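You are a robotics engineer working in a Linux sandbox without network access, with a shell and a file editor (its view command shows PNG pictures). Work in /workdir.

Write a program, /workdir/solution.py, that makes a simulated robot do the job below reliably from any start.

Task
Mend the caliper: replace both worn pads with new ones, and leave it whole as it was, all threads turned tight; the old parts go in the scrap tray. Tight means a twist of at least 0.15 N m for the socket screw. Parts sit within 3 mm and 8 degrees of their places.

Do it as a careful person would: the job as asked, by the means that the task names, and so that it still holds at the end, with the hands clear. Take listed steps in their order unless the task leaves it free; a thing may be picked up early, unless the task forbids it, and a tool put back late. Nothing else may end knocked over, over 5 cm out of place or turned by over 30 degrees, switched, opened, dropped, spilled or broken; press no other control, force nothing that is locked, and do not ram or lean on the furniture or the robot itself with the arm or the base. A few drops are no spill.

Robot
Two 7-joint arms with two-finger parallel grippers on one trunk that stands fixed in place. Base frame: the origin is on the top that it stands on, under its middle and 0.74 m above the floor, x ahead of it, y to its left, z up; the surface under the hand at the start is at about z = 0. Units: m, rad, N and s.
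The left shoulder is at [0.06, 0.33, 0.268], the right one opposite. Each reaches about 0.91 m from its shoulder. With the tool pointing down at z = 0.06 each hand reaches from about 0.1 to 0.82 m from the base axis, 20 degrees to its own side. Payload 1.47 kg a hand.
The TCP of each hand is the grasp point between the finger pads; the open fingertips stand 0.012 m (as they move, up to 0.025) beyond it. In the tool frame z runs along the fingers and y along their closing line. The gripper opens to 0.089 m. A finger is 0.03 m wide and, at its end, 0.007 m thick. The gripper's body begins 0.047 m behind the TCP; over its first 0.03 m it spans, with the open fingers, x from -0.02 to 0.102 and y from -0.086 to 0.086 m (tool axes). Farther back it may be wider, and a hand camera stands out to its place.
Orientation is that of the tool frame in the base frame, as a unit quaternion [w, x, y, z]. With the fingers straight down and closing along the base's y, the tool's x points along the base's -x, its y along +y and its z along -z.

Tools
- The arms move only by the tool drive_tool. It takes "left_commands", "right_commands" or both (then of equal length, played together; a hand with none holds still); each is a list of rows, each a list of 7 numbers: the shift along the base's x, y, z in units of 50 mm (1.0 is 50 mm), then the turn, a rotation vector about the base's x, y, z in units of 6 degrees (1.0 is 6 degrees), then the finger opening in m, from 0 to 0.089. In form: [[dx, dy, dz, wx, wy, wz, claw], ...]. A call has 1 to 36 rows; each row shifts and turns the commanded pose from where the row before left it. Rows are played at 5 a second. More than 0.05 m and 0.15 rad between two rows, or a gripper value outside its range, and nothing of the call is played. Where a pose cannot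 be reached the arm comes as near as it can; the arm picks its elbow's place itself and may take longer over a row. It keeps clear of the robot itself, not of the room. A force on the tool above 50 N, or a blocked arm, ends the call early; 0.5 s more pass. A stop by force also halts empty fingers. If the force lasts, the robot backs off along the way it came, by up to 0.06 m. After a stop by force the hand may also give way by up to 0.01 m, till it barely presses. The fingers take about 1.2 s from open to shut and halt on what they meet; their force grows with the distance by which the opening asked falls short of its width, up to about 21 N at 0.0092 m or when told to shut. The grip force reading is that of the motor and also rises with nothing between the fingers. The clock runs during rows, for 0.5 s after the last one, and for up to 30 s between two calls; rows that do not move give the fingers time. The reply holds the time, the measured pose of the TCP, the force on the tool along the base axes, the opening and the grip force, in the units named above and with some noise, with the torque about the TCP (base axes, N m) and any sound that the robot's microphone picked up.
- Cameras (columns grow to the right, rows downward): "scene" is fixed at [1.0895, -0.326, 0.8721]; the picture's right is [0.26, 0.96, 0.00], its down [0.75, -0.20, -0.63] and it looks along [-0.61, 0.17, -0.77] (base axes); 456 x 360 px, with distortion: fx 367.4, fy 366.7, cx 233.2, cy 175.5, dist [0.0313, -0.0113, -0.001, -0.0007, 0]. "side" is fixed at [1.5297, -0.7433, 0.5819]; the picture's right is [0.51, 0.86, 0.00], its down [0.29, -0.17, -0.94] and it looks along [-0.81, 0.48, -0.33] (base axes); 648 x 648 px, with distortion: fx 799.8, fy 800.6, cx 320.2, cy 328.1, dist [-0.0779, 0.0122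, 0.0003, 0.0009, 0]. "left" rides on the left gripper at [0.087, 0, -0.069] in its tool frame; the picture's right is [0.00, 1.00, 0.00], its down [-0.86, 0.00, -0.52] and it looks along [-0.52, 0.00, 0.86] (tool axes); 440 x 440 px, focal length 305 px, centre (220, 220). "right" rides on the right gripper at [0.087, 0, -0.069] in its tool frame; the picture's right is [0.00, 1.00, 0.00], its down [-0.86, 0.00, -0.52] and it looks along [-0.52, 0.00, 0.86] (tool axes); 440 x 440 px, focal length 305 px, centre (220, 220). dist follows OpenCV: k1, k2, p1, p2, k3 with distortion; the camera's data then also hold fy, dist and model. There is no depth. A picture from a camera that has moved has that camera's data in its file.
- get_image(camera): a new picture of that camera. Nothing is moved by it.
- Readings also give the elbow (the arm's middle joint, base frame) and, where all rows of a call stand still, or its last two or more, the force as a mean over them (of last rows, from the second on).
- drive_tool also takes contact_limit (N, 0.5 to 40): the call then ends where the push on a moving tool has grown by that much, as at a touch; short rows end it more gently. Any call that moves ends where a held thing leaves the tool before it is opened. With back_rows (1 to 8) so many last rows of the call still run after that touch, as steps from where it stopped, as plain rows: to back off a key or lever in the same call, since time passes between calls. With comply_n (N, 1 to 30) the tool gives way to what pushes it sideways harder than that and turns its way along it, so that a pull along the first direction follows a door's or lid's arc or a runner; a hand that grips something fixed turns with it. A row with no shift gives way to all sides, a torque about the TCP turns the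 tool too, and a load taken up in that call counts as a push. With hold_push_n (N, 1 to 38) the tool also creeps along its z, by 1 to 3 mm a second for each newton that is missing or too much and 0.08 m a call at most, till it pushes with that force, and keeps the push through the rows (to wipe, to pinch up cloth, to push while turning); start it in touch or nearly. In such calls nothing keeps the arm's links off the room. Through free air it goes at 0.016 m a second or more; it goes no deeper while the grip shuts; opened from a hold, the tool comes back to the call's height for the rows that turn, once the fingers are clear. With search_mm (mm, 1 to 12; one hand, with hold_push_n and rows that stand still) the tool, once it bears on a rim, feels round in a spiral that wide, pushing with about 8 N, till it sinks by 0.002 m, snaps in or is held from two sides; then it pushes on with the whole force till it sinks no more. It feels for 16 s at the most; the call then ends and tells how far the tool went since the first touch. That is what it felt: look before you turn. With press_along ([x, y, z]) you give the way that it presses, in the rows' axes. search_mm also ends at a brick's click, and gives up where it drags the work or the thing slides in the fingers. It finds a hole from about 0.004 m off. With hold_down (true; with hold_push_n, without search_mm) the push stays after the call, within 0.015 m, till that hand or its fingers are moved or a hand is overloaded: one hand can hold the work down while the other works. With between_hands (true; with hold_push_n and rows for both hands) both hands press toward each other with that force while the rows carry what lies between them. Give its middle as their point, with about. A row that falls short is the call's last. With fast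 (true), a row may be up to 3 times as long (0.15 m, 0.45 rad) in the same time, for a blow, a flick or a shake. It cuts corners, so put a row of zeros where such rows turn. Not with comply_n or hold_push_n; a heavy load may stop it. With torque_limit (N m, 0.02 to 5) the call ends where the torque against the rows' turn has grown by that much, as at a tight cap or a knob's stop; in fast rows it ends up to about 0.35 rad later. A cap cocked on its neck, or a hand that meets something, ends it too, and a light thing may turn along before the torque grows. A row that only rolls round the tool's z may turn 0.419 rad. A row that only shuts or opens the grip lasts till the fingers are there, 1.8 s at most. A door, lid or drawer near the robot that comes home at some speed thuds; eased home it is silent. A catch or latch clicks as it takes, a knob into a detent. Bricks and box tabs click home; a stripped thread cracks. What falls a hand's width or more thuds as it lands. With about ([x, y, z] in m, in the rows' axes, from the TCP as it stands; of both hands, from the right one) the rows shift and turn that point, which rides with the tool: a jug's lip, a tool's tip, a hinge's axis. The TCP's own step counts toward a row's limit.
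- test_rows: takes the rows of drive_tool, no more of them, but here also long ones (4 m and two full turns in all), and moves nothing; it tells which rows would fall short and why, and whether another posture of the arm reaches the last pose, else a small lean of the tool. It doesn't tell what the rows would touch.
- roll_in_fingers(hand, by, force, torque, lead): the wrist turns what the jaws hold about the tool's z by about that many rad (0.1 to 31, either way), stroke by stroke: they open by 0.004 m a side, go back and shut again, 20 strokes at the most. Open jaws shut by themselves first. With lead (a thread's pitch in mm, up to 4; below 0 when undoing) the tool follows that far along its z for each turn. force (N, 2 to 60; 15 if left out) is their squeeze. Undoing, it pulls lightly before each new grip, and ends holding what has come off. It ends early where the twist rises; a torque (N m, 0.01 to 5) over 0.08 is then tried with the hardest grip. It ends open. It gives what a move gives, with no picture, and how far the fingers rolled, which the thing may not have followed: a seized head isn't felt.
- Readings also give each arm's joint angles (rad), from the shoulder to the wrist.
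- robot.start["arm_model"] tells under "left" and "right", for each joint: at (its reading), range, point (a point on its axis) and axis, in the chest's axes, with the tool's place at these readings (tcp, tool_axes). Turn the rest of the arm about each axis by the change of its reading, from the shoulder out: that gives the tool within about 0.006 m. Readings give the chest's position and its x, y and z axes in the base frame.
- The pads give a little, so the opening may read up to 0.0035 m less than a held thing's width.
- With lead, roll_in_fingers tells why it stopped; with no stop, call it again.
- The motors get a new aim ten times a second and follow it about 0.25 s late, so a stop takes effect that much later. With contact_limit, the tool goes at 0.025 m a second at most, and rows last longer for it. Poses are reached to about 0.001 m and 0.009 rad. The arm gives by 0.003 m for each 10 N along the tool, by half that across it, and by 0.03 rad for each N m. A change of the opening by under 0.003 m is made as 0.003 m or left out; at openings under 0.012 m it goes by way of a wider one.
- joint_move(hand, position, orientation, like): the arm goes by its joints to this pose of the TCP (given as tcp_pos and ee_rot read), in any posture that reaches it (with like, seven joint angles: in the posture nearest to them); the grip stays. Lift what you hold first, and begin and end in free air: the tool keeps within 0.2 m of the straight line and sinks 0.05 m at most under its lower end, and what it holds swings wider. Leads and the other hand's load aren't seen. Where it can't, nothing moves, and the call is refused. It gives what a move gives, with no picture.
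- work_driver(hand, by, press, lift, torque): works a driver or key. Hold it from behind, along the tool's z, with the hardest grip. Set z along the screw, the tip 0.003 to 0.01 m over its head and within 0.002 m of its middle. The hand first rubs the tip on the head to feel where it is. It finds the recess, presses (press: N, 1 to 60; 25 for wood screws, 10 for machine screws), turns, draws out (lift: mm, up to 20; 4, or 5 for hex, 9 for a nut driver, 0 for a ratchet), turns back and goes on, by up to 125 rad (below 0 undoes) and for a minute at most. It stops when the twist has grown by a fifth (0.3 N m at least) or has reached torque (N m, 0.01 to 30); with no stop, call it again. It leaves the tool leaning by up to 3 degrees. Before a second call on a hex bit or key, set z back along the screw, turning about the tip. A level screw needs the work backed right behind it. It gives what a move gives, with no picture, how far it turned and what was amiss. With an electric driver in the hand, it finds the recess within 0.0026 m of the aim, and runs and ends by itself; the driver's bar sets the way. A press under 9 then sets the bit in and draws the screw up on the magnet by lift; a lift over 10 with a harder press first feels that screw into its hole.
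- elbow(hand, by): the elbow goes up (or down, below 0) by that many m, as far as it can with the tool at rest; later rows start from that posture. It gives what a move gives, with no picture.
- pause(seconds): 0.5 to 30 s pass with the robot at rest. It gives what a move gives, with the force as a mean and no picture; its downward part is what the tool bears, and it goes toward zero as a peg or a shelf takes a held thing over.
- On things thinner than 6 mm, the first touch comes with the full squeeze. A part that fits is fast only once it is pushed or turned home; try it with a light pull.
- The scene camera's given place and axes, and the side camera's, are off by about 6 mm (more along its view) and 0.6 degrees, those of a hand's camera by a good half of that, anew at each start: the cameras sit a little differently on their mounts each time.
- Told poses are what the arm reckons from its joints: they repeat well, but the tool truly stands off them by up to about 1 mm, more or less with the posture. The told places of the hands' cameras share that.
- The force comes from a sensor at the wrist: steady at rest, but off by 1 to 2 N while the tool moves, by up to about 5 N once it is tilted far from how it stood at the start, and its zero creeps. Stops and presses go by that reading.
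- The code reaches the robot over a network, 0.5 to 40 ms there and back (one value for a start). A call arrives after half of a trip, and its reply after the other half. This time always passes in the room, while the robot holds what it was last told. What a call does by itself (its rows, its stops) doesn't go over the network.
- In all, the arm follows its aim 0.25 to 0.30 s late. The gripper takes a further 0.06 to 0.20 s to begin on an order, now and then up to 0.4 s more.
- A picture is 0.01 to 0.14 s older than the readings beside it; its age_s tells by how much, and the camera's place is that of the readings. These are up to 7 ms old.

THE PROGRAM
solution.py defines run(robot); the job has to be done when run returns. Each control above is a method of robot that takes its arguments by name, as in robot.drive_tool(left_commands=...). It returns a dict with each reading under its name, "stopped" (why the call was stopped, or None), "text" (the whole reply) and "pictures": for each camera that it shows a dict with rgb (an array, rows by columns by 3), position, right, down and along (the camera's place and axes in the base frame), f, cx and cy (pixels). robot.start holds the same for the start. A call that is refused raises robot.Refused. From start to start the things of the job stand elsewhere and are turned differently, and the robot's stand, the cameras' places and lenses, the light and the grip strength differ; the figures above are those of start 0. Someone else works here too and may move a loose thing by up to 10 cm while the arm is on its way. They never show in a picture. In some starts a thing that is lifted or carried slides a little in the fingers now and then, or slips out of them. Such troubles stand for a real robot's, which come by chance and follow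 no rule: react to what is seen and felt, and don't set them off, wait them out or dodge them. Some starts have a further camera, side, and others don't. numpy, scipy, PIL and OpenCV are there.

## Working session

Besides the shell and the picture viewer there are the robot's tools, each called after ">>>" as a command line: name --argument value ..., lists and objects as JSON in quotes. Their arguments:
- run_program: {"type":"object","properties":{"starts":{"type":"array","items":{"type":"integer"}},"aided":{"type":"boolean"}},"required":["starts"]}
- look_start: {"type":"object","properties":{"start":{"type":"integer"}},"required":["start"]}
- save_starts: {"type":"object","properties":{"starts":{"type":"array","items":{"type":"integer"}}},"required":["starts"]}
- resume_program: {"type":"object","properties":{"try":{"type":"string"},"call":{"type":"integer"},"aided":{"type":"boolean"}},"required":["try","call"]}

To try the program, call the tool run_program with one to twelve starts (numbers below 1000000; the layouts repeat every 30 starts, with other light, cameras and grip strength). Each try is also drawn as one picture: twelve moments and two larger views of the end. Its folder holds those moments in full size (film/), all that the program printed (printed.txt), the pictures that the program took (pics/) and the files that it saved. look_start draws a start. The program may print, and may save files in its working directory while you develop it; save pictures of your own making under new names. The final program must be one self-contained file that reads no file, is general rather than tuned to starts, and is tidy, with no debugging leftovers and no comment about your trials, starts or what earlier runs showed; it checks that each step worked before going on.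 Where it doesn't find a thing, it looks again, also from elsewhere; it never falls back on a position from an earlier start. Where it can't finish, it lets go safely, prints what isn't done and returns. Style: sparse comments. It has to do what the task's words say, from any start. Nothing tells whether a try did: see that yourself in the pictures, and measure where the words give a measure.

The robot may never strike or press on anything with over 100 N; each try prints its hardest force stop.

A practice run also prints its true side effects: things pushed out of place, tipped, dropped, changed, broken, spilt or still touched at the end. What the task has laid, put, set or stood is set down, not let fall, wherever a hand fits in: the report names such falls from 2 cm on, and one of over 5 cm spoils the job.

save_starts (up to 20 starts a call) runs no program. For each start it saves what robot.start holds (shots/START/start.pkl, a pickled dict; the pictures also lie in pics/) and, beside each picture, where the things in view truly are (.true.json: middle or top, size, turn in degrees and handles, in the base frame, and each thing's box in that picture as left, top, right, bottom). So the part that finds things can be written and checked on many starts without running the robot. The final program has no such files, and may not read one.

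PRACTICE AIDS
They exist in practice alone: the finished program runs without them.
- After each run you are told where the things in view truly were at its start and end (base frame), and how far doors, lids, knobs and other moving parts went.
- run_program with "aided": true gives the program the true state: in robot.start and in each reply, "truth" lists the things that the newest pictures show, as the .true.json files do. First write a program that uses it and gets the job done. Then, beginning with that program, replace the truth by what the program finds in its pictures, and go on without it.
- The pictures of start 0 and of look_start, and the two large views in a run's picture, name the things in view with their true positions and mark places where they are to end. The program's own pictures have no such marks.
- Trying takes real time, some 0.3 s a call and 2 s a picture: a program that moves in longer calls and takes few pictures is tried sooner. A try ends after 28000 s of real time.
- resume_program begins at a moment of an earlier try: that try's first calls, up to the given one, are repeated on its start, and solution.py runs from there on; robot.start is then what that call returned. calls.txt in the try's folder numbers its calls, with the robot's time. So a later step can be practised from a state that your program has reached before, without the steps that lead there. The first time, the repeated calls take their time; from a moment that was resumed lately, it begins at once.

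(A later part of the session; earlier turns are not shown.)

```bash
cd /workdir && cat src/60_handling.py
```

```text
# ---------------------------------------------------------------- picking and placing

Grip = namedtuple('Grip', 'tool point width claw cost')
HOVER, NEAR = 0.09, 0.032
IN_PLACE = spread_of(1.5, 1.5, 0.4, 0.1, 0.1, 0.7)
FUMBLES = np.array([(0, 0, 0), (0, 0, 0), (1, 0, 0), (-1, 0, 0), (0, 1, 0), (0, -1, 0),
                    (1, 1, 0), (-1, -1, 0), (1, -1, 0), (-1, 1, 0)]) * 1.2 * MM


def grips(height, closing, width, depth, leans, cost=0.0):
    """Grips round a point on a part's z, closing along its 'x' or 'y', leaning about the closing line."""
    found = []
    for flip, lean in itertools.product((0, np.pi), sorted({s * rad(a) for a in leans for s in (-1, 1)})):
        tip = (depth - 4 * abs(np.sin(lean))) * MM
        tool = (flat(0, 0, flip + (closing == 'x') * np.pi / 2, height * MM) @ DOWN @ spin(Y * lean)
                @ pose((0.0108 * np.sin(lean), 0, tip - tip_at(width * MM))))
        found.append(Grip(tool, Z * height * MM, width * MM, (width + 9) * MM, cost + abs(lean) + 2 * lean ** 2))
    return found


PAD_GRIPS = grips(61, 'x', 30, 6.5, (0, 10, 20, 30, 45)) + grips(62, 'y', 5, 6.5, (0, 8, 15, 23, 32, 42), 0.6)
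GRIPS = {
    BAR: grips(13, 'x', 24, 8, (0, 10, 20)),
    SPRING: grips(11, 'x', 35, 7, (0, 10, 20, 45)) + grips(12, 'y', 10.5, 6.5, (0, 10), 0.6),
    WORN_PAD: PAD_GRIPS,
    NEW_PAD: PAD_GRIPS,
    # leaning one way, the handle hides the shaft from the camera
    KEY: [grip._replace(cost=grip.cost + (grip.tool[2, 0] > 0.1)) for grip in grips(85, 'y', 18, 21, (0, 10, 20))],
    SCREW: grips(4, 'x', 13, 3, (0, 10, 20)) + grips(4, 'y', 13, 3, (0, 10, 20)),
}


def over(T, height):
    """The tool pose T drawn back upward, square to its closing line."""
    way = Z - T[:3, 1] * T[2, 1]
    return pose(way / norm(way) * height) @ T


def toppled(T, height):
    """The pose in which a pad that leans on its lower edge comes to lie."""
    hinge = np.cross(Z, T[:3, 2])
    return pose(np.r_[T[:2, 3], height], turn(hinge / (norm(hinge) + 1e-9) * np.arcsin(T[2, 2])) @ T[:3, :3])


def grip_balls(grip):
    return np.vstack([hand_balls(grip.claw), hand_balls(grip.width + MM)])


def from_above(tools, grip):
    """For which of the tool poses the hand points downward and is clear of the bench."""
    balls, ups = grip_balls(grip), np.asarray(tools)[..., 2, :]
    return (ups[..., 2] < -0.4) & ((ups[..., :3] @ balls[:, :3].T - balls[:, 3]).min(-1) > -ups[..., 3])


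class Handler(Bench):
    """Takes parts and sets them down, looking before each touch."""

    def locate(self, thing, view):
        """Finds a thing again in a fresh picture, and looks further if it has been moved. True if it had been."""
        before = thing.pose
        if thing.name == 'caliper':
            T, share = sight(thing.shape, before, view, IN_PLACE, self.boxes(thing))
            trace('locate caliper', share, gap_between(before, T))
            if share > 0.4:
                self.shift(thing, T)
            return False
        carried = [t for t in self.things.values() if t.base is thing and t.shape is not WORN_PAD]
        shape, others = thing.shape, self.boxes(thing, *carried)
        for part in carried:
            shape = shape.joined(part.shape, inv(before) @ part.pose)
        T, share = sight(shape, before, view, STANDING, others)
        trace('locate', thing.name, share, gap_between(before, T))
        views = [view]
        while share < 0.55:
            turns = np.arange(-40, 41, 8) if len(views) < 4 else np.arange(0, 360, 8)
            _, T = search(shape, yawed(before, turns), views[-2:], 0.125, others)
            T, share = refine(shape, T, views[-1:], STANDING, others)
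            trace('searched', thing.name, share, gap_between(before, T))
            if share < 0.55:
                self.rise(0.2)
                view = self.look(before[:3, 3], 0.33, views) if len(views) < 4 else None
                if view is None and thing.shape in GRIPS:
                    self.lose(thing, 'is not where it was')
                if view is None:
                    raise Trouble(f'the {thing.name} is not to be found')
                views.append(view)
                shape = thing.shape if len(views) > 2 else shape
        for twin in self.things.values():
            if twin is not thing and twin.shape is thing.shape and norm((twin.pose - T)[:3, 3]) < 0.01:
                twin.pose = before
        self.shift(thing, T)
        moved = gap_between(before, T)
        return norm(moved[:3]) > 0.025 or norm(moved[3:]) > 0.2

    def reaches(self, T, grip):
        """How awkward it is to come down to the tool pose T with this grip; None if that can't be done."""
        low = self.arm.posture(T) if from_above(T, grip) else None
        high = None if low is None else self.arm.posture(over(T, HOVER), low)
        if high is None:
            return None
        hands = np.vstack([balls_at(over(T, h), grip_balls(grip)) for h in (0, 0.008, 0.02, 0.045, HOVER)])
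        links = np.vstack([self.arm.link_balls(joints)[1] for joints in (low, high)])
        if self.gap(hands, links) < 0:
            return None
        both = np.array([low, high])
        strains = [0.95 - both[:, 3].min(), 2 * (both[:, 3].max() - 2.75), np.abs(both[:, 4]).max() - 1,
                   -0.6 - both[:, 5].min(), -1.5 * (T[2, 0] + 0.2)]
        if T[2, 2] > -0.8:
            strains.append(25 * (0.04 - clearance(links, self.obstacles())))
        return 0.05 * low[6] ** 2 + np.maximum(strains, 0).sum() + self.dislike(T)

    def plan(self, part, places, choice):
        """The best grip that suits the part where it is and at one of the places (cost, pose), with that place."""
        start, best, patience = part.pose, (np.inf, None, None), 200
        poses, pairs = np.reshape([T for _, T in places], (-1, 4, 4)), []
        for grip in choice:
            effort = 0 if part is self.held else self.reaches(start @ grip.tool, grip)
            if effort is not None:
                pairs += [(grip.cost + effort + cost + 0.5 * max(T[2] @ grip.tool[:, 2] - grip.tool[2, 2], 0), grip, T)
                          for cost, T in itertools.compress(places, from_above(poses @ grip.tool, grip))]
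        for cost, grip, T in sorted(pairs, key=lambda pair: pair[0]):
            patience -= best[1] is not None
            if cost >= best[0] or not patience:
                break
            part.pose = T
            effort = self.reaches(T @ grip.tool, grip)
            if effort is not None and cost + effort < best[0]:
                best = cost + effort, grip, T
        part.pose = start
        return best[1:]

    def inspect(self, part, view):
        """Finds a part in a fresh picture. True if it is not where it was thought to be."""
        if part.base is None:
            return self.locate(part, view)
        if self.locate(part.root(), view):
            return True
        T, share = sight(part.shape, part.pose, view, spread_of(1.2, 1.2, 0.5, 1, 0.5, 1), self.boxes(part))
        trace('inspect', part.name, share, gap_between(part.pose, T))
        if share < 0.3:
            self.lose(part, 'is not in its place')
        if share > 0.45:
            part.pose = T
        return False

    def take(self, part, places, choice=None):
        """Picks a part up with a grip that suits one of the places, and gives that place."""
        arm, choice, tugs = self.arm, GRIPS[part.shape] if choice is None else choice, 0
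        for _ in range(6):
            grip, place = self.plan(part, places(), choice)
            if grip is None:
                raise Trouble(f'no grip suits the {part.name}')
            trace('take', part.name, grip.width, np.round(grip.tool[:3, 2], 2), place[:3, 3])
            self.travel(over(part.pose @ grip.tool, HOVER), grip.claw)
            for height in (HOVER,) if part.root().name == 'caliper' else (HOVER, NEAR):
                T = part.pose @ grip.tool
                if height < HOVER:
                    self.approach(over(T, height), over(T, HOVER), grip.claw)
                if self.inspect(part, arm.view()):
                    break
            else:
                if not self.pinch(part.pose @ grip.tool, grip):
                    choice = [other._replace(cost=other.cost + 0.6 * (other is grip)) for other in choice]
                elif self.lift(part, grip):
                    return place
                elif (tugs := tugs + 1) == 3:
                    raise Stuck(f'the {part.name} does not come free')
            self.rise(T[2, 3] + HOVER)
        self.lose(part, 'could not be gripped')

    def pinch(self, T, grip):
        """Comes down to the tool pose T and shuts the fingers. True if they then stand at the grip's width."""
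        arm = self.arm
        self.approach(over(T, NEAR), over(T, HOVER), grip.claw)
        arm.settle(over(T, NEAR), Z * 0.02, 0.6 * MM)
        there = arm.move(T, 0.004, contact_limit=7)
        if not there and norm(gap_between(arm.pose, T)[:3]) < 1.8 * MM:
            there = arm.move(over(arm.pose, MM))
        if there and arm.grip(0) and -0.004 < arm.opening - grip.width < 0.002:
            return True
        trace('missed', arm.stopped, arm.opening, gap_between(arm.pose, T), arm.force)
        arm.grip(grip.claw)
        arm.move(over(T, NEAR))
        return False

    def lift(self, part, grip):
        """Draws a gripped part up gently. If something holds it back, lets go of it again and gives False."""
        arm = self.arm
        seen = inv(arm.pose) @ part.pose
        slide = gap_between(inv(grip.tool), seen)
        self.held, self.hold, self.grasp = part, nudged(inv(grip.tool), slide * [1, 0, 1, 0, 1, 0]), grip
        trace('gripped', arm.opening, slide, arm.force)
        if part.shape is KEY and 0.85 < part.pose[2, 2] < 0.997:
            key = arm.aim @ self.hold
            arm.move(nudged(key, np.r_[Z * MM, np.cross(key[:3, 2], Z)]) @ inv(self.hold), 0.003, contact_limit=8)
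        start = arm.aim
        if not arm.move(raised(start, 0.028), 0.004, contact_limit=12):
            trace('lift stopped', arm.stopped, arm.force)
            self.check_hold()
            arm.move(start, 0.004, contact_limit=12)
            self.release(part.base)
            return False
        part.base = None
        arm.move(raised(start, HOVER if part.shape in (WORN_PAD, NEW_PAD) else 0.052), 0.021)
        self.check_move()
        return True

    def gauge(self, view):
        """Looks whether the part has slid in the fingers, and if so how it lies now. True if it has swung far."""
        arm, part, point = self.arm, self.held, self.grasp.point
        T = arm.pose @ self.hold
        across = arm.pose[:3, 1]
        along = np.cross(across, Z) / norm(np.cross(across, Z))
        axes = pose(at(T, point), np.c_[along, across, np.cross(along, across)])
        fitted, share = refine(part.shape, T, [view], spread_of(0.4, 0.3, 1.5, 0.4, 1, 0.4), axes=axes)
        to_beat = share + 0.08
        slides = np.vstack([grid(along, Z, 0.0075, 0.75 * MM) + (across * y - Z * z) * MM
                            for y in (0, -0.6, 0.6) for z in (3, 18)[:1 + (part.shape is KEY)]])
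        for swing, colours in itertools.product(sorted({*range(-7, 8), *range(-80, 81, 4)}, key=abs), (True, False)):
            if share > (0.78 if abs(swing) < 16 else 0.72):
                break
            start = axes @ spin(Y * rad(swing)) @ inv(axes) @ T
            _, slid = scan(part.shape, [start], slides, [view], blur=0.5 * MM, colours=colours)
            slid, better = refine(part.shape, slid, [view], spread_of(1.5, 0.5, 1.5, 0.7, 2, 0.7), axes=axes)
            # seen from far behind, the key's handle hides the very edges that would tell against a fit
            vague = part.shape is KEY and slid[:3, 2] @ arm.pose[:3, 0] > 0.5 > T[:3, 2] @ arm.pose[:3, 0]
            if better > to_beat + abs(swing) / 1000 + 0.12 * vague:
                trace('gauge wide', swing, share, better, gap_between(T, slid))
                fitted, share, to_beat = slid, better, better + 0.03
        swung = norm(gap_between(T, fitted)[3:]) > 0.09
        change = gap_between(inv(axes) @ T, inv(axes) @ fitted)
        trace('gauge', part.name, share, change, arm.opening)
        doubt = spread_of(1.5, 1.5, 1.5, 1.5, 1.2, 1.5) * (0.6 if part.shape is KEY else 1)
        if share > 0.4 and (np.abs(change) > doubt).any():
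            trace('SLID')
            self.hold = inv(arm.pose) @ fitted
        return share > 0.4 and swung

    def tool_for(self, target):
        """The tool pose that brings the held part to target, if the arm has room there."""
        T = target @ inv(self.hold)
        joints = self.arm.posture(T, roll=2.9)
        if joints is None or self.room([joints], self.arm.opening) < -0.002:
            self.shun(T, f'there is no room to set the {self.held.name} down as it is held')
        return T

    def lower(self, target, entry):
        """Brings the held part down to target by feel, from entry above it. Gives how far short it stopped."""
        arm = self.arm
        T = self.tool_for(target)
        self.approach(raised(T, entry), raised(T, entry + 0.012))
        arm.settle(raised(T, entry), self.hold[:3, 3], 0.45 * MM)
        if self.held.shape is BAR and target[2, 3] > 0.1:
            # the loose screws tug at the bar as they find their holes, so it passes that height briskly
            arm.move(raised(T, 0.0035))
        marks = [(entry - 0.012, 0.0015), (0.006, 0.004), (-0.004, 0.001)] if entry > 0.025 else [(-0.004, 0.001)]
        steps, last = [], arm.aim
        for height, step in marks:
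            steps += arm.leg(last, raised(T, height), step)
            last = raised(T, height)
        arm.play(steps, contact_limit=5)
        self.check_hold()
        short = (arm.pose @ self.hold)[2, 3] - target[2, 3]
        trace('lowered', self.held.name, short, arm.stopped, arm.force, gap_between(target, arm.pose @ self.hold))
        return short

    def release(self, base):
        arm, part = self.arm, self.held
        part.pose, part.base, part.fell, self.held = arm.pose @ self.hold, base, False, None
        if base and base.shape is TRAY:
            part.pose = toppled(part.pose, 0.009)
        arm.grip(self.grasp.claw)
        arm.play(arm.leg(arm.aim, over(arm.aim, 0.02), 0.01) + arm.leg(over(arm.aim, 0.02), over(arm.aim, HOVER)))
        self.check_move()
        if base and base.shape is CALIPER:
            self.inspect(part, arm.view())

    def put(self, base, place, entry, slack):
        """Sets the held part down at a place in base's frame, or on the bench if there is no base."""
        arm, part = self.arm, self.held
        part.seats[1:] = [(base, place)] if base else part.seats[1:]
        for attempt, offset in enumerate(FUMBLES * (2 if part.shape is KEY else 1)):
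            for _ in range(3):
                self.travel(raised(self.tool_for(base.pose @ place if base else place), entry + 0.012))
                view = arm.view()
                swung = self.gauge(view)
                if base and base.shape is TRAY:
                    place, swung = pose(place[:3, 3], (inv(base.pose) @ arm.pose @ self.hold)[:3, :3]), False
                if not swung and not (base and self.locate(base, view)):
                    break
            target = (base.pose @ place if base else place) @ pose(offset)
            short = self.lower(target, entry)
            if short < slack and (not base or part.shape is BAR):
                self.hold = inv(arm.pose) @ raised(arm.pose @ self.hold, -short)
            if short < slack and (part.shape is not KEY or not base or attempt > 2 or not self.locate(base, arm.view())):
                return self.release(base)
            self.rise((target @ inv(self.hold))[2, 3] + entry + 0.012, 0.01)
        raise Trouble(f'the {part.name} does not go into its place')
```

```bash
cd /workdir && cat src/70_screws.py src/80_job.py
```

```text
# ---------------------------------------------------------------- screws

PITCH, THREAD, SOCKET = 1.25 * MM, 7.3 * MM, 4.3 * MM
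HEAD_TOP, BAR_TOP = 0.128, 0.1285
TIGHT = 0.35


class Fitter(Keeper):
    """Turns the screws with the key, stroke by stroke, and follows them by the depth of its tip."""

    def head(self, end):
        """The top of a screw's head when it is home."""
        return at(self.things['caliper'].pose, (0, end * 0.058, HEAD_TOP))

    def sweep(self, head, hold):
        """The widest range of the key's yaw, in whole sixths of a turn, that the arm can follow over a head."""
        step, good = rad(5), []
        for yaw in np.arange(72) * step:
            postures = [self.arm.posture(flat(*head[:2], yaw, head[2] + h) @ inv(hold), roll=2.73) for h in (0, 0.03)]
            good.append(all(p is not None for p in postures) and self.room(postures[:1], 0.018) > 0.008)
        count, first = max((len(list(itertools.takewhile(bool, good[k:] + good[:k]))), k) for k in range(72))
        middle, half = (first + (count - 1) / 2) * step, np.clip((count - 1) // 12, 0, 5) * np.pi / 6
        return middle - half, middle + half

    def take_key(self):
        if self.held:
            return
        key, heads = self.things['key'], [self.head(end) for end in (-1, 1)]
        choice = []
        for grip in sorted(GRIPS[KEY], key=lambda grip: grip.cost):
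            if all(grip.cost <= other.cost for other in choice) and self.reaches(key.pose @ grip.tool, grip) is not None:
                span = min(np.ptp(self.sweep(head, inv(grip.tool))) for head in heads)
                choice += [grip._replace(cost=grip.cost + max(4 - span, 0))] * int(span > 1)
        if not choice:
            raise Trouble('the key cannot be worked on the screws')
        self.take(key, lambda: [(0, key.pose)], choice)

    def return_key(self, square=False):
        """Puts the key into its holder; if square, turned as it stood at first."""
        key, holder = self.things['key'], self.things['holder']
        for _ in range(4):
            if key.base is holder and not (square and abs(key.pose[:3, 0] @ holder.pose[:3, 0]) > 0.35):
                return
            if not self.held:
                self.take(key, lambda: self.homes(key)[holder])
            self.bring_home(key)
            if not key.base:
                break
        raise Trouble('the key is not back in its holder')

    def key_at(self, point, yaw):
        return flat(*point[:2], yaw, point[2]) @ inv(self.hold)

    def tip(self, tool):
        return at(tool, self.hold[:3, 3])

    def key_yaw(self, near):
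        return near + wrap(yaw_of(self.arm.aim @ self.hold) - near)

    def arc(self, point, start, end, step=0.41):
        """Steps that turn the key on its tip; they may be long only as far as the hand just rolls."""
        tool = inv(self.hold)
        rolls = norm(tool[:2, 2]) < np.sin(rad(12.5))
        step = min(step, max(0.14, rolls * 1.5 * MM / max(norm(tool[:2, 3]), MM)))
        count = max(int(np.ceil(abs(end - start) / step)), 1)
        return [(self.key_at(point, yaw), 0) for yaw in np.linspace(start, end, count + 1)[1:]]

    def press(self, steps, **options):
        """Plays steps while the key is pushed down."""
        arm = self.arm
        done = arm.play(steps, hold_push_n=5, press_along=[0, 0, -1], **options)
        arm.aim = raised(arm.aim, arm.pose[2, 3] - arm.aim[2, 3] - done * 1.5 * MM)
        self.check_hold()

    def hop(self, point, height):
        """Lifts the key's tip to height and takes it over to point."""
        arm = self.arm
        way = [arm.aim, raised(arm.aim, max(height - self.tip(arm.aim)[2], 0))]
        way += [self.key_at(np.r_[point[:2], z], self.key_yaw(0)) for z in (height, point[2])]
        arm.play([step for A, B in zip(way, way[1:]) for step in arm.leg(A, B) + [(B, 0)]])
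        self.check_move()

    def feel(self, point, gap):
        """Touches down on a point from gap above it. Gives how much higher the tip came to rest."""
        arm = self.arm
        self.hop(point + Z * gap, HEAD_TOP + 0.017)
        arm.settle(arm.aim, self.hold[:3, 3], MM)
        free = arm.force[2]
        for rows in (8, 5, 5):
            self.press([(arm.aim, 0)] * rows)
            trace('felt', self.tip(arm.pose)[2] - point[2], arm.force, free)
            if arm.force[2] > free + 1.7:
                break
        return self.tip(arm.pose)[2] - point[2]

    def feel_screw(self, end, bearing):
        """Feels the key's length on the bar and then the rim of a screw's head. Gives how far that stands out."""
        arm, caliper = self.arm, self.things['caliper']
        longer = self.feel(at(caliper.pose, (0, end * 0.026, BAR_TOP)), 0.005)
        self.hold = inv(arm.pose) @ raised(arm.pose @ self.hold, -longer)
        return self.feel(self.head(end) - turn(Z * bearing) @ caliper.pose[:3, 1] * end * 0.0047, THREAD + 0.006)

    def show_key(self, end, way):
        """Takes the key to where the caliper is in sight and the tip shows against the bench. False if it can't."""
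        arm, caliper = self.arm, self.things['caliper']
        over_bar = at(caliper.pose, (0, end * 0.026, BAR_TOP + 0.03))
        inward = (self.things['leaflet'].pose - caliper.pose)[:3, 3] * [1, 1, 0]
        spots = at(caliper.pose, sorted(grid(X, Y, 0.12, 0.02), key=norm) + Z * (BAR_TOP + 0.022))
        spots += inward / norm(inward) * 0.04
        marks = at(caliper.pose, CALIPER.edges[::8, :3])
        for yaw in np.linspace(*self.sweep(self.head(end), self.hold)[::way], 20):
            for spot in spots if arm.posture(self.key_at(over_bar, yaw), roll=2.75) is not None else ():
                T = self.key_at(spot, yaw)
                eye, rays = at(T, CAMERA_IN_TOOL[:3, 3]), at(inv(T @ CAMERA_IN_TOOL), marks)
                behind = eye + (spot - eye) * eye[2] / (eye - spot)[2] + grid(X, Y, 0.02, 0.02)
                bare = not hidden(eye, behind, placed(caliper.pose, CALIPER.boxes)).any()
                seen = (np.abs(rays[:, 0]) < 0.7 * rays[:, 2]) & (rays[:, 1] < 0.1 * rays[:, 2] + np.abs(rays[:, 0]))
                route = bare and seen.mean() > 0.5 and self.route(T, arm.opening)
                if route:
                    self.travel(T, route=route)
                    return True
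        return False

    def ready_key(self, end, way):
        """Sights the key and the caliper, and gives the key's sweep. Grips the key anew if it has slid far."""
        for _ in range(8):
            self.take_key()
            if self.show_key(end, way):
                view = self.arm.view()
                self.gauge(view)
                self.locate(self.things['caliper'], view)
                slide = gap_between(inv(self.grasp.tool), self.hold)
                first, last = self.sweep(self.head(end), self.hold)
                if -0.009 < slide[2] < 0.013 and abs(slide[4]) < 0.08 and first < last:
                    return first, last
            self.return_key()
        raise Trouble('the key does not stay put in the fingers')

    def draw_key(self, height):
        """Draws the key up till its tip is at height, working it loose if it binds."""
        arm = self.arm
        for wiggle in (0.05, -0.1, 0.1, -0.1, 0.1, 0):
            free = arm.move(raised(arm.aim, max(height - self.tip(arm.aim)[2], 0)), 0.004, contact_limit=10)
            self.check_hold()
            if free and self.tip(arm.pose)[2] > height - 1.5 * MM:
                return
            trace('BINDS', free, arm.force, arm.moment, self.tip(arm.pose)[2] - height)
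            arm.aim = raised(arm.aim, arm.pose[2, 3] - arm.aim[2, 3])
            if not free:
                arm.play(self.arc(self.tip(arm.aim) - Z * MM, self.key_yaw(0), self.key_yaw(0) + wiggle) * 2)
        raise Trouble('the key is stuck in a screw')

    def stroke(self, head, rise, start, end, step, **options):
        """Sets the key into a head that stands at rise and turns it. Gives the rise that its tip then tells."""
        arm = self.arm
        over = head + Z * (rise + 0.0035)
        self.draw_key(max(over[2], self.tip(arm.pose)[2] + 0.003))
        trace('  drawn', (self.tip(arm.pose) - head) * 1000, arm.force)
        back = self.arc(self.tip(arm.aim), self.key_yaw((start + end) / 2), start)
        arm.play(back + arm.leg(back[-1][0], self.key_at(over, start)))
        self.check_move()
        arm.settle(arm.aim, self.hold[:3, 3], 0.7 * MM)
        trace('  poised', (self.tip(arm.pose) - over) * 1000, arm.force, arm.moment)
        self.press([(arm.aim, 0)] * 3 + self.arc(over, start, end, step), **options)
        trace('stroke', (self.tip(arm.pose) - head) * 1000 + [0, 0, 4.3], arm.force, arm.moment, arm.joints[[2, 6]], arm.stopped)
        return self.tip(arm.pose)[2] - head[2] + SOCKET

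    def ease(self, way):
        """Turns the key back against the way it was turned, till it no longer twists the screw."""
        arm = self.arm
        for _ in range(8):
            if -way * arm.moment[2] > 0.08:
                arm.play(self.arc(self.tip(arm.aim), self.key_yaw(0), self.key_yaw(0) - way * 0.04) * 2)
                trace('eased', arm.moment)

    def tighten(self, head, end):
        """Goes on turning a seated screw in small steps. True once the twist is well over what is asked."""
        arm = self.arm
        yaw, twist = self.key_yaw(end + 2.6), 0
        while twist < TIGHT and yaw > end - 0.1:
            steps = self.arc(np.r_[head[:2], self.tip(arm.aim)[2]], yaw, yaw - 0.1, 0.05)
            self.press(steps + steps[-1:] * 2)
            twist, yaw = arm.moment[2], yaw - 0.1
            trace('tighten', twist, self.tip(arm.pose)[2] - head[2] + SOCKET)
        self.ease(-1)
        return twist >= TIGHT

    def run_out(self, head, rise, first, last):
        """Undoes a screw till it rises no more or catches at the end of its thread. False if the key misses."""
        gain = (last - first) / (2 * np.pi) * PITCH
        left, risen = THREAD - rise + PITCH, 0
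        while left > 0 or risen > 0.75 * gain or rise < THREAD - 0.002:
            if min(left - PITCH, THREAD - rise) > gain + MM:
                told = self.stroke(head, rise, first, last, 0.41)
            else:
                told = self.stroke(head, rise, first, last, 0.15, torque_limit=0.15)
                if self.arm.stopped:
                    self.ease(1)
                    return told > THREAD - 0.002
            if not -0.0028 < told - rise < gain + 0.0024 or left < -3 * PITCH:
                return False
            told = np.clip(told, rise, min(rise + gain + 0.5 * MM, THREAD))
            left, risen, rise = left - gain, told - rise, told
        return True

    def run_in(self, head, rise, first, last):
        """Does a screw up till it is tight, or till the key misses or the screw won't go on. True if tight."""
        gain, idle = (first - last) / (2 * np.pi) * PITCH, 0
        while idle < 2 * PITCH:
            near = rise - idle < gain + 0.6 * MM
            told = self.stroke(head, rise, first, last, 0.14 if near else 0.41, torque_limit=0.15)
            if not -0.002 - gain < told - rise < 0.0027:
                break
            idle, rise = (0, told) if told < rise - 0.3 * MM else (idle + gain, rise)
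            if self.arm.stopped and (rise - idle > 0.002 or self.tighten(head, last)):
                return rise - idle <= 0.002
        return False

    def work_screw(self, end, undo):
        """Turns a screw out till it is free of its thread, or in till it is tight."""
        way, run = (1, self.run_out) if undo else (-1, self.run_in)
        done, best, fumbles = False, -np.inf, 0
        while fumbles < len(FUMBLES) - 1:
            first, last = self.ready_key(end, -way if done else way)[::way]
            rise = self.feel_screw(end, 0.5 * fumbles)
            if not -0.002 < rise < THREAD + 0.003:
                fumbles += 3
                continue
            best, fumbles = (way * rise, 0) if way * rise > best + 0.5 * MM else (best, fumbles + 1)
            if done and (rise > THREAD + (-0.8 if fumbles else 0.3) * MM if undo else rise < 0.9 * MM):
                return self.draw_key(HEAD_TOP + 0.025)
            done = run(self.head(end) + FUMBLES[fumbles] * 1.3, rise, first, last)
            self.draw_key(HEAD_TOP + 0.023)
            if fumbles % 4 == 3 and not done:
                self.return_key()
        self.draw_key(HEAD_TOP + 0.025)
        raise Unturned('a screw could not be turned ' + ('out' if undo else 'tight'))

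# ---------------------------------------------------------------- the job

class Job(Fitter):
    def prepare(self):
        self.things, self.near = {}, []
        self.find_caliper()
        self.find_leaflet()
        self.calibrate()
        caliper = self.things['caliper']
        self.add('bar', BAR, BAR_SEAT, caliper)
        _, holder, rack = (self.find(name) for name in ('tray', 'holder', 'rack'))
        rack.shape, holder.shape = RACK, HOLDER
        self.add('key', KEY, KEY_IN_HOLDER, holder)
        for k in (0, 1):
            self.add(f'new pad {k + 1}', NEW_PAD, PADS_IN_RACK[k], rack)
            self.add(f'worn pad {k + 1}', WORN_PAD, PAD_SEATS[k], caliper)
            self.add(f'spring {k + 1}', SPRING, SPRING_SEATS[k], caliper)

    def set_aside(self, name):
        part = self.things[name]
        if part.base or part.pose[2, 3] > 0.01:
            self.put(None, self.take(part, lambda: self.free_places(part)), 0.02, 0.008)

    def take_off_bar(self):
        try:
            self.set_aside('bar')
        except Stuck:
            for end in (-1, 1):
                self.work_screw(end, True)
            raise

    def scrap(self, name):
        pad, tray = self.things[name], self.things['tray']
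        if pad.base is not tray:
            choice = [grip for grip in PAD_GRIPS if grip.width > 0.02]
            place = self.take(pad, lambda: self.tray_places((56, 46, 36, 20)), choice)
            self.put(tray, inv(tray.pose) @ place, 0.045, 0.03)
        elif pad.fell:
            pad.fell = False
            self.take(pad, lambda: self.homes(pad)[tray], self.pinches(pad))
            self.restore(pad)
        view = self.look(tray.pose[:3, 3], 0.33)
        if view:
            moved, others = self.locate(tray, view), self.boxes(pad)
            _, T = search(WORN_PAD, yawed(pad.pose, (-8, 0, 8)), [view], 0.018, others)
            pad.pose, share = refine(WORN_PAD, T, [view], STANDING, others)
            trace('in tray', share)
            if moved or share < 0.3:
                self.lose(pad, 'may have missed the tray')

    def fit(self, name, seats, entry, slack=3.5 * MM):
        """Puts a part into one of the seats, which are given in the caliper's frame."""
        part, caliper = self.things[name], self.things['caliper']
        for tries_left in range(3, -1, -1):
            if part.base is caliper:
                misses = [gap_between(caliper.pose @ seat, part.pose) for seat in seats]
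                trace('fitted', name, min(misses, key=norm))
                if any(norm(miss[:3]) < 2.6 * MM and norm(miss[3:]) < rad(6) for miss in misses):
                    return
            if tries_left:
                place = self.take(part, lambda: [(0, caliper.pose @ seat) for seat in seats])
                seat = min(seats, key=lambda seat: norm(gap_between(caliper.pose @ seat, place)))
                self.put(caliper, seat, entry, slack)
        raise Trouble(f'the {name} does not sit right')

    def fit_pad(self, k):
        pad = self.things[f'new pad {k + 1}']
        self.fit(pad.name, self.pad_seats(pad, self.things['caliper'], NEW_PAD_SEATS), 0.054)

    def fit_spring(self, k):
        caliper = self.things['caliper']
        pad = min((inv(caliper.pose) @ t.pose for t in self.things.values() if t.shape is NEW_PAD),
                  key=lambda T: norm(T[:3, 3] - SPRING_SEATS[k][:3, 3]))
        x, y, _ = at(pad, Z * 0.06)
        seat = SPRING_SEATS[k].copy()
        seat[:2, 3] = x, (y + seat[1, 3]) / 2
        self.fit(f'spring {k + 1}', [seat, seat @ spin(Z * np.pi)], 0.022)

    def fit_screw(self, k):
        """Looks for a screw in its hole in the bar, and puts it there if it is not."""
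        name, caliper = f'screw {k + 1}', self.things['caliper']
        if name not in self.things:
            self.add(name, SCREW, SCREW_SEATS[k], caliper)
        screw = self.things[name]
        view = screw.base and self.look(screw.pose[:3, 3], 0.2)
        if view:
            screw.pose, share = sight(SCREW, screw.pose, view, spread_of(4, 4, 1, 1, 1, 1), self.boxes(screw))
            trace('screw', share, gap_between(caliper.pose @ SCREW_SEATS[k], screw.pose))
            if share < 0.4:
                self.lose(screw, 'is not in the bar')
        self.fit(name, yawed(SCREW_SEATS[k], np.arange(0, 360, 10)), 0.02)

    def do_up(self, k):
        try:
            self.work_screw(2 * k - 1, False)
        except Unturned:
            self.return_key()
            self.fit_screw(k)
            raise

    def steps(self):
        both = (0, 1)
        return ([(f'undo screw {k + 1}', partial(self.work_screw, 2 * k - 1, True)) for k in both]
                + [('put the key down', self.return_key), ('take off the bar', self.take_off_bar)]
                + [(f'take off spring {k + 1}', partial(self.set_aside, f'spring {k + 1}')) for k in both]
                + [(f'scrap worn pad {k + 1}', partial(self.scrap, f'worn pad {k + 1}')) for k in both]
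                + [(f'fit new pad {k + 1}', partial(self.fit_pad, k)) for k in both]
                + [(f'fit spring {k + 1}', partial(self.fit_spring, k)) for k in both]
                + [('fit the bar', partial(self.fit, 'bar', [BAR_SEAT, BAR_SEAT @ spin(Z * np.pi)], 0.02, 0.005))]
                + [(f'tighten screw {k + 1}', partial(self.do_up, k)) for k in both]
                + [('put the key back', partial(self.return_key, True))])

    def attempt(self, step):
        """Does a step. Where it fails, puts things in order and tries again."""
        troubles, self.shunned = [], []
        while True:
            try:
                if troubles and 'key' in self.things:
                    self.recover()
                return step()
            except (Trouble, self.robot.Refused) as trouble:
                troubles.append(str(trouble))
                trace('TROUBLE', trouble)
                if len(troubles) > 11 or troubles.count(troubles[-1]) > 4:
                    raise

    def withdraw(self):
        """Sets down what the hand still holds and takes the hand up, clear of the work."""
        arm = self.arm
        with suppress(Trouble, self.robot.Refused):
            if self.held:
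                self.rise(0.2, 0.01)
                self.bring_home(self.held)
        if self.held:
            arm.move(raised(arm.aim, -arm.aim[2, 3]), 0.01, contact_limit=5)
            arm.grip(self.grasp.claw)
        arm.move(raised(arm.aim, max(0.24 - arm.aim[2, 3], 0)), 0.02)


def run(robot):
    job = Job(robot)
    steps = [('find the things', job.prepare)] + job.steps()
    undone = [name for name, _ in steps]
    for name, step in steps:
        try:
            job.attempt(step)
            undone.remove(name)
        except (Trouble, robot.Refused) as trouble:
            print(f'Could not {name}: {trouble}.')
            if not job.leave_strays():
                break
    print(f'Not done: {", ".join(undone)}.' if undone else 'Both pads are replaced and both screws are tight.')
    job.withdraw()
```

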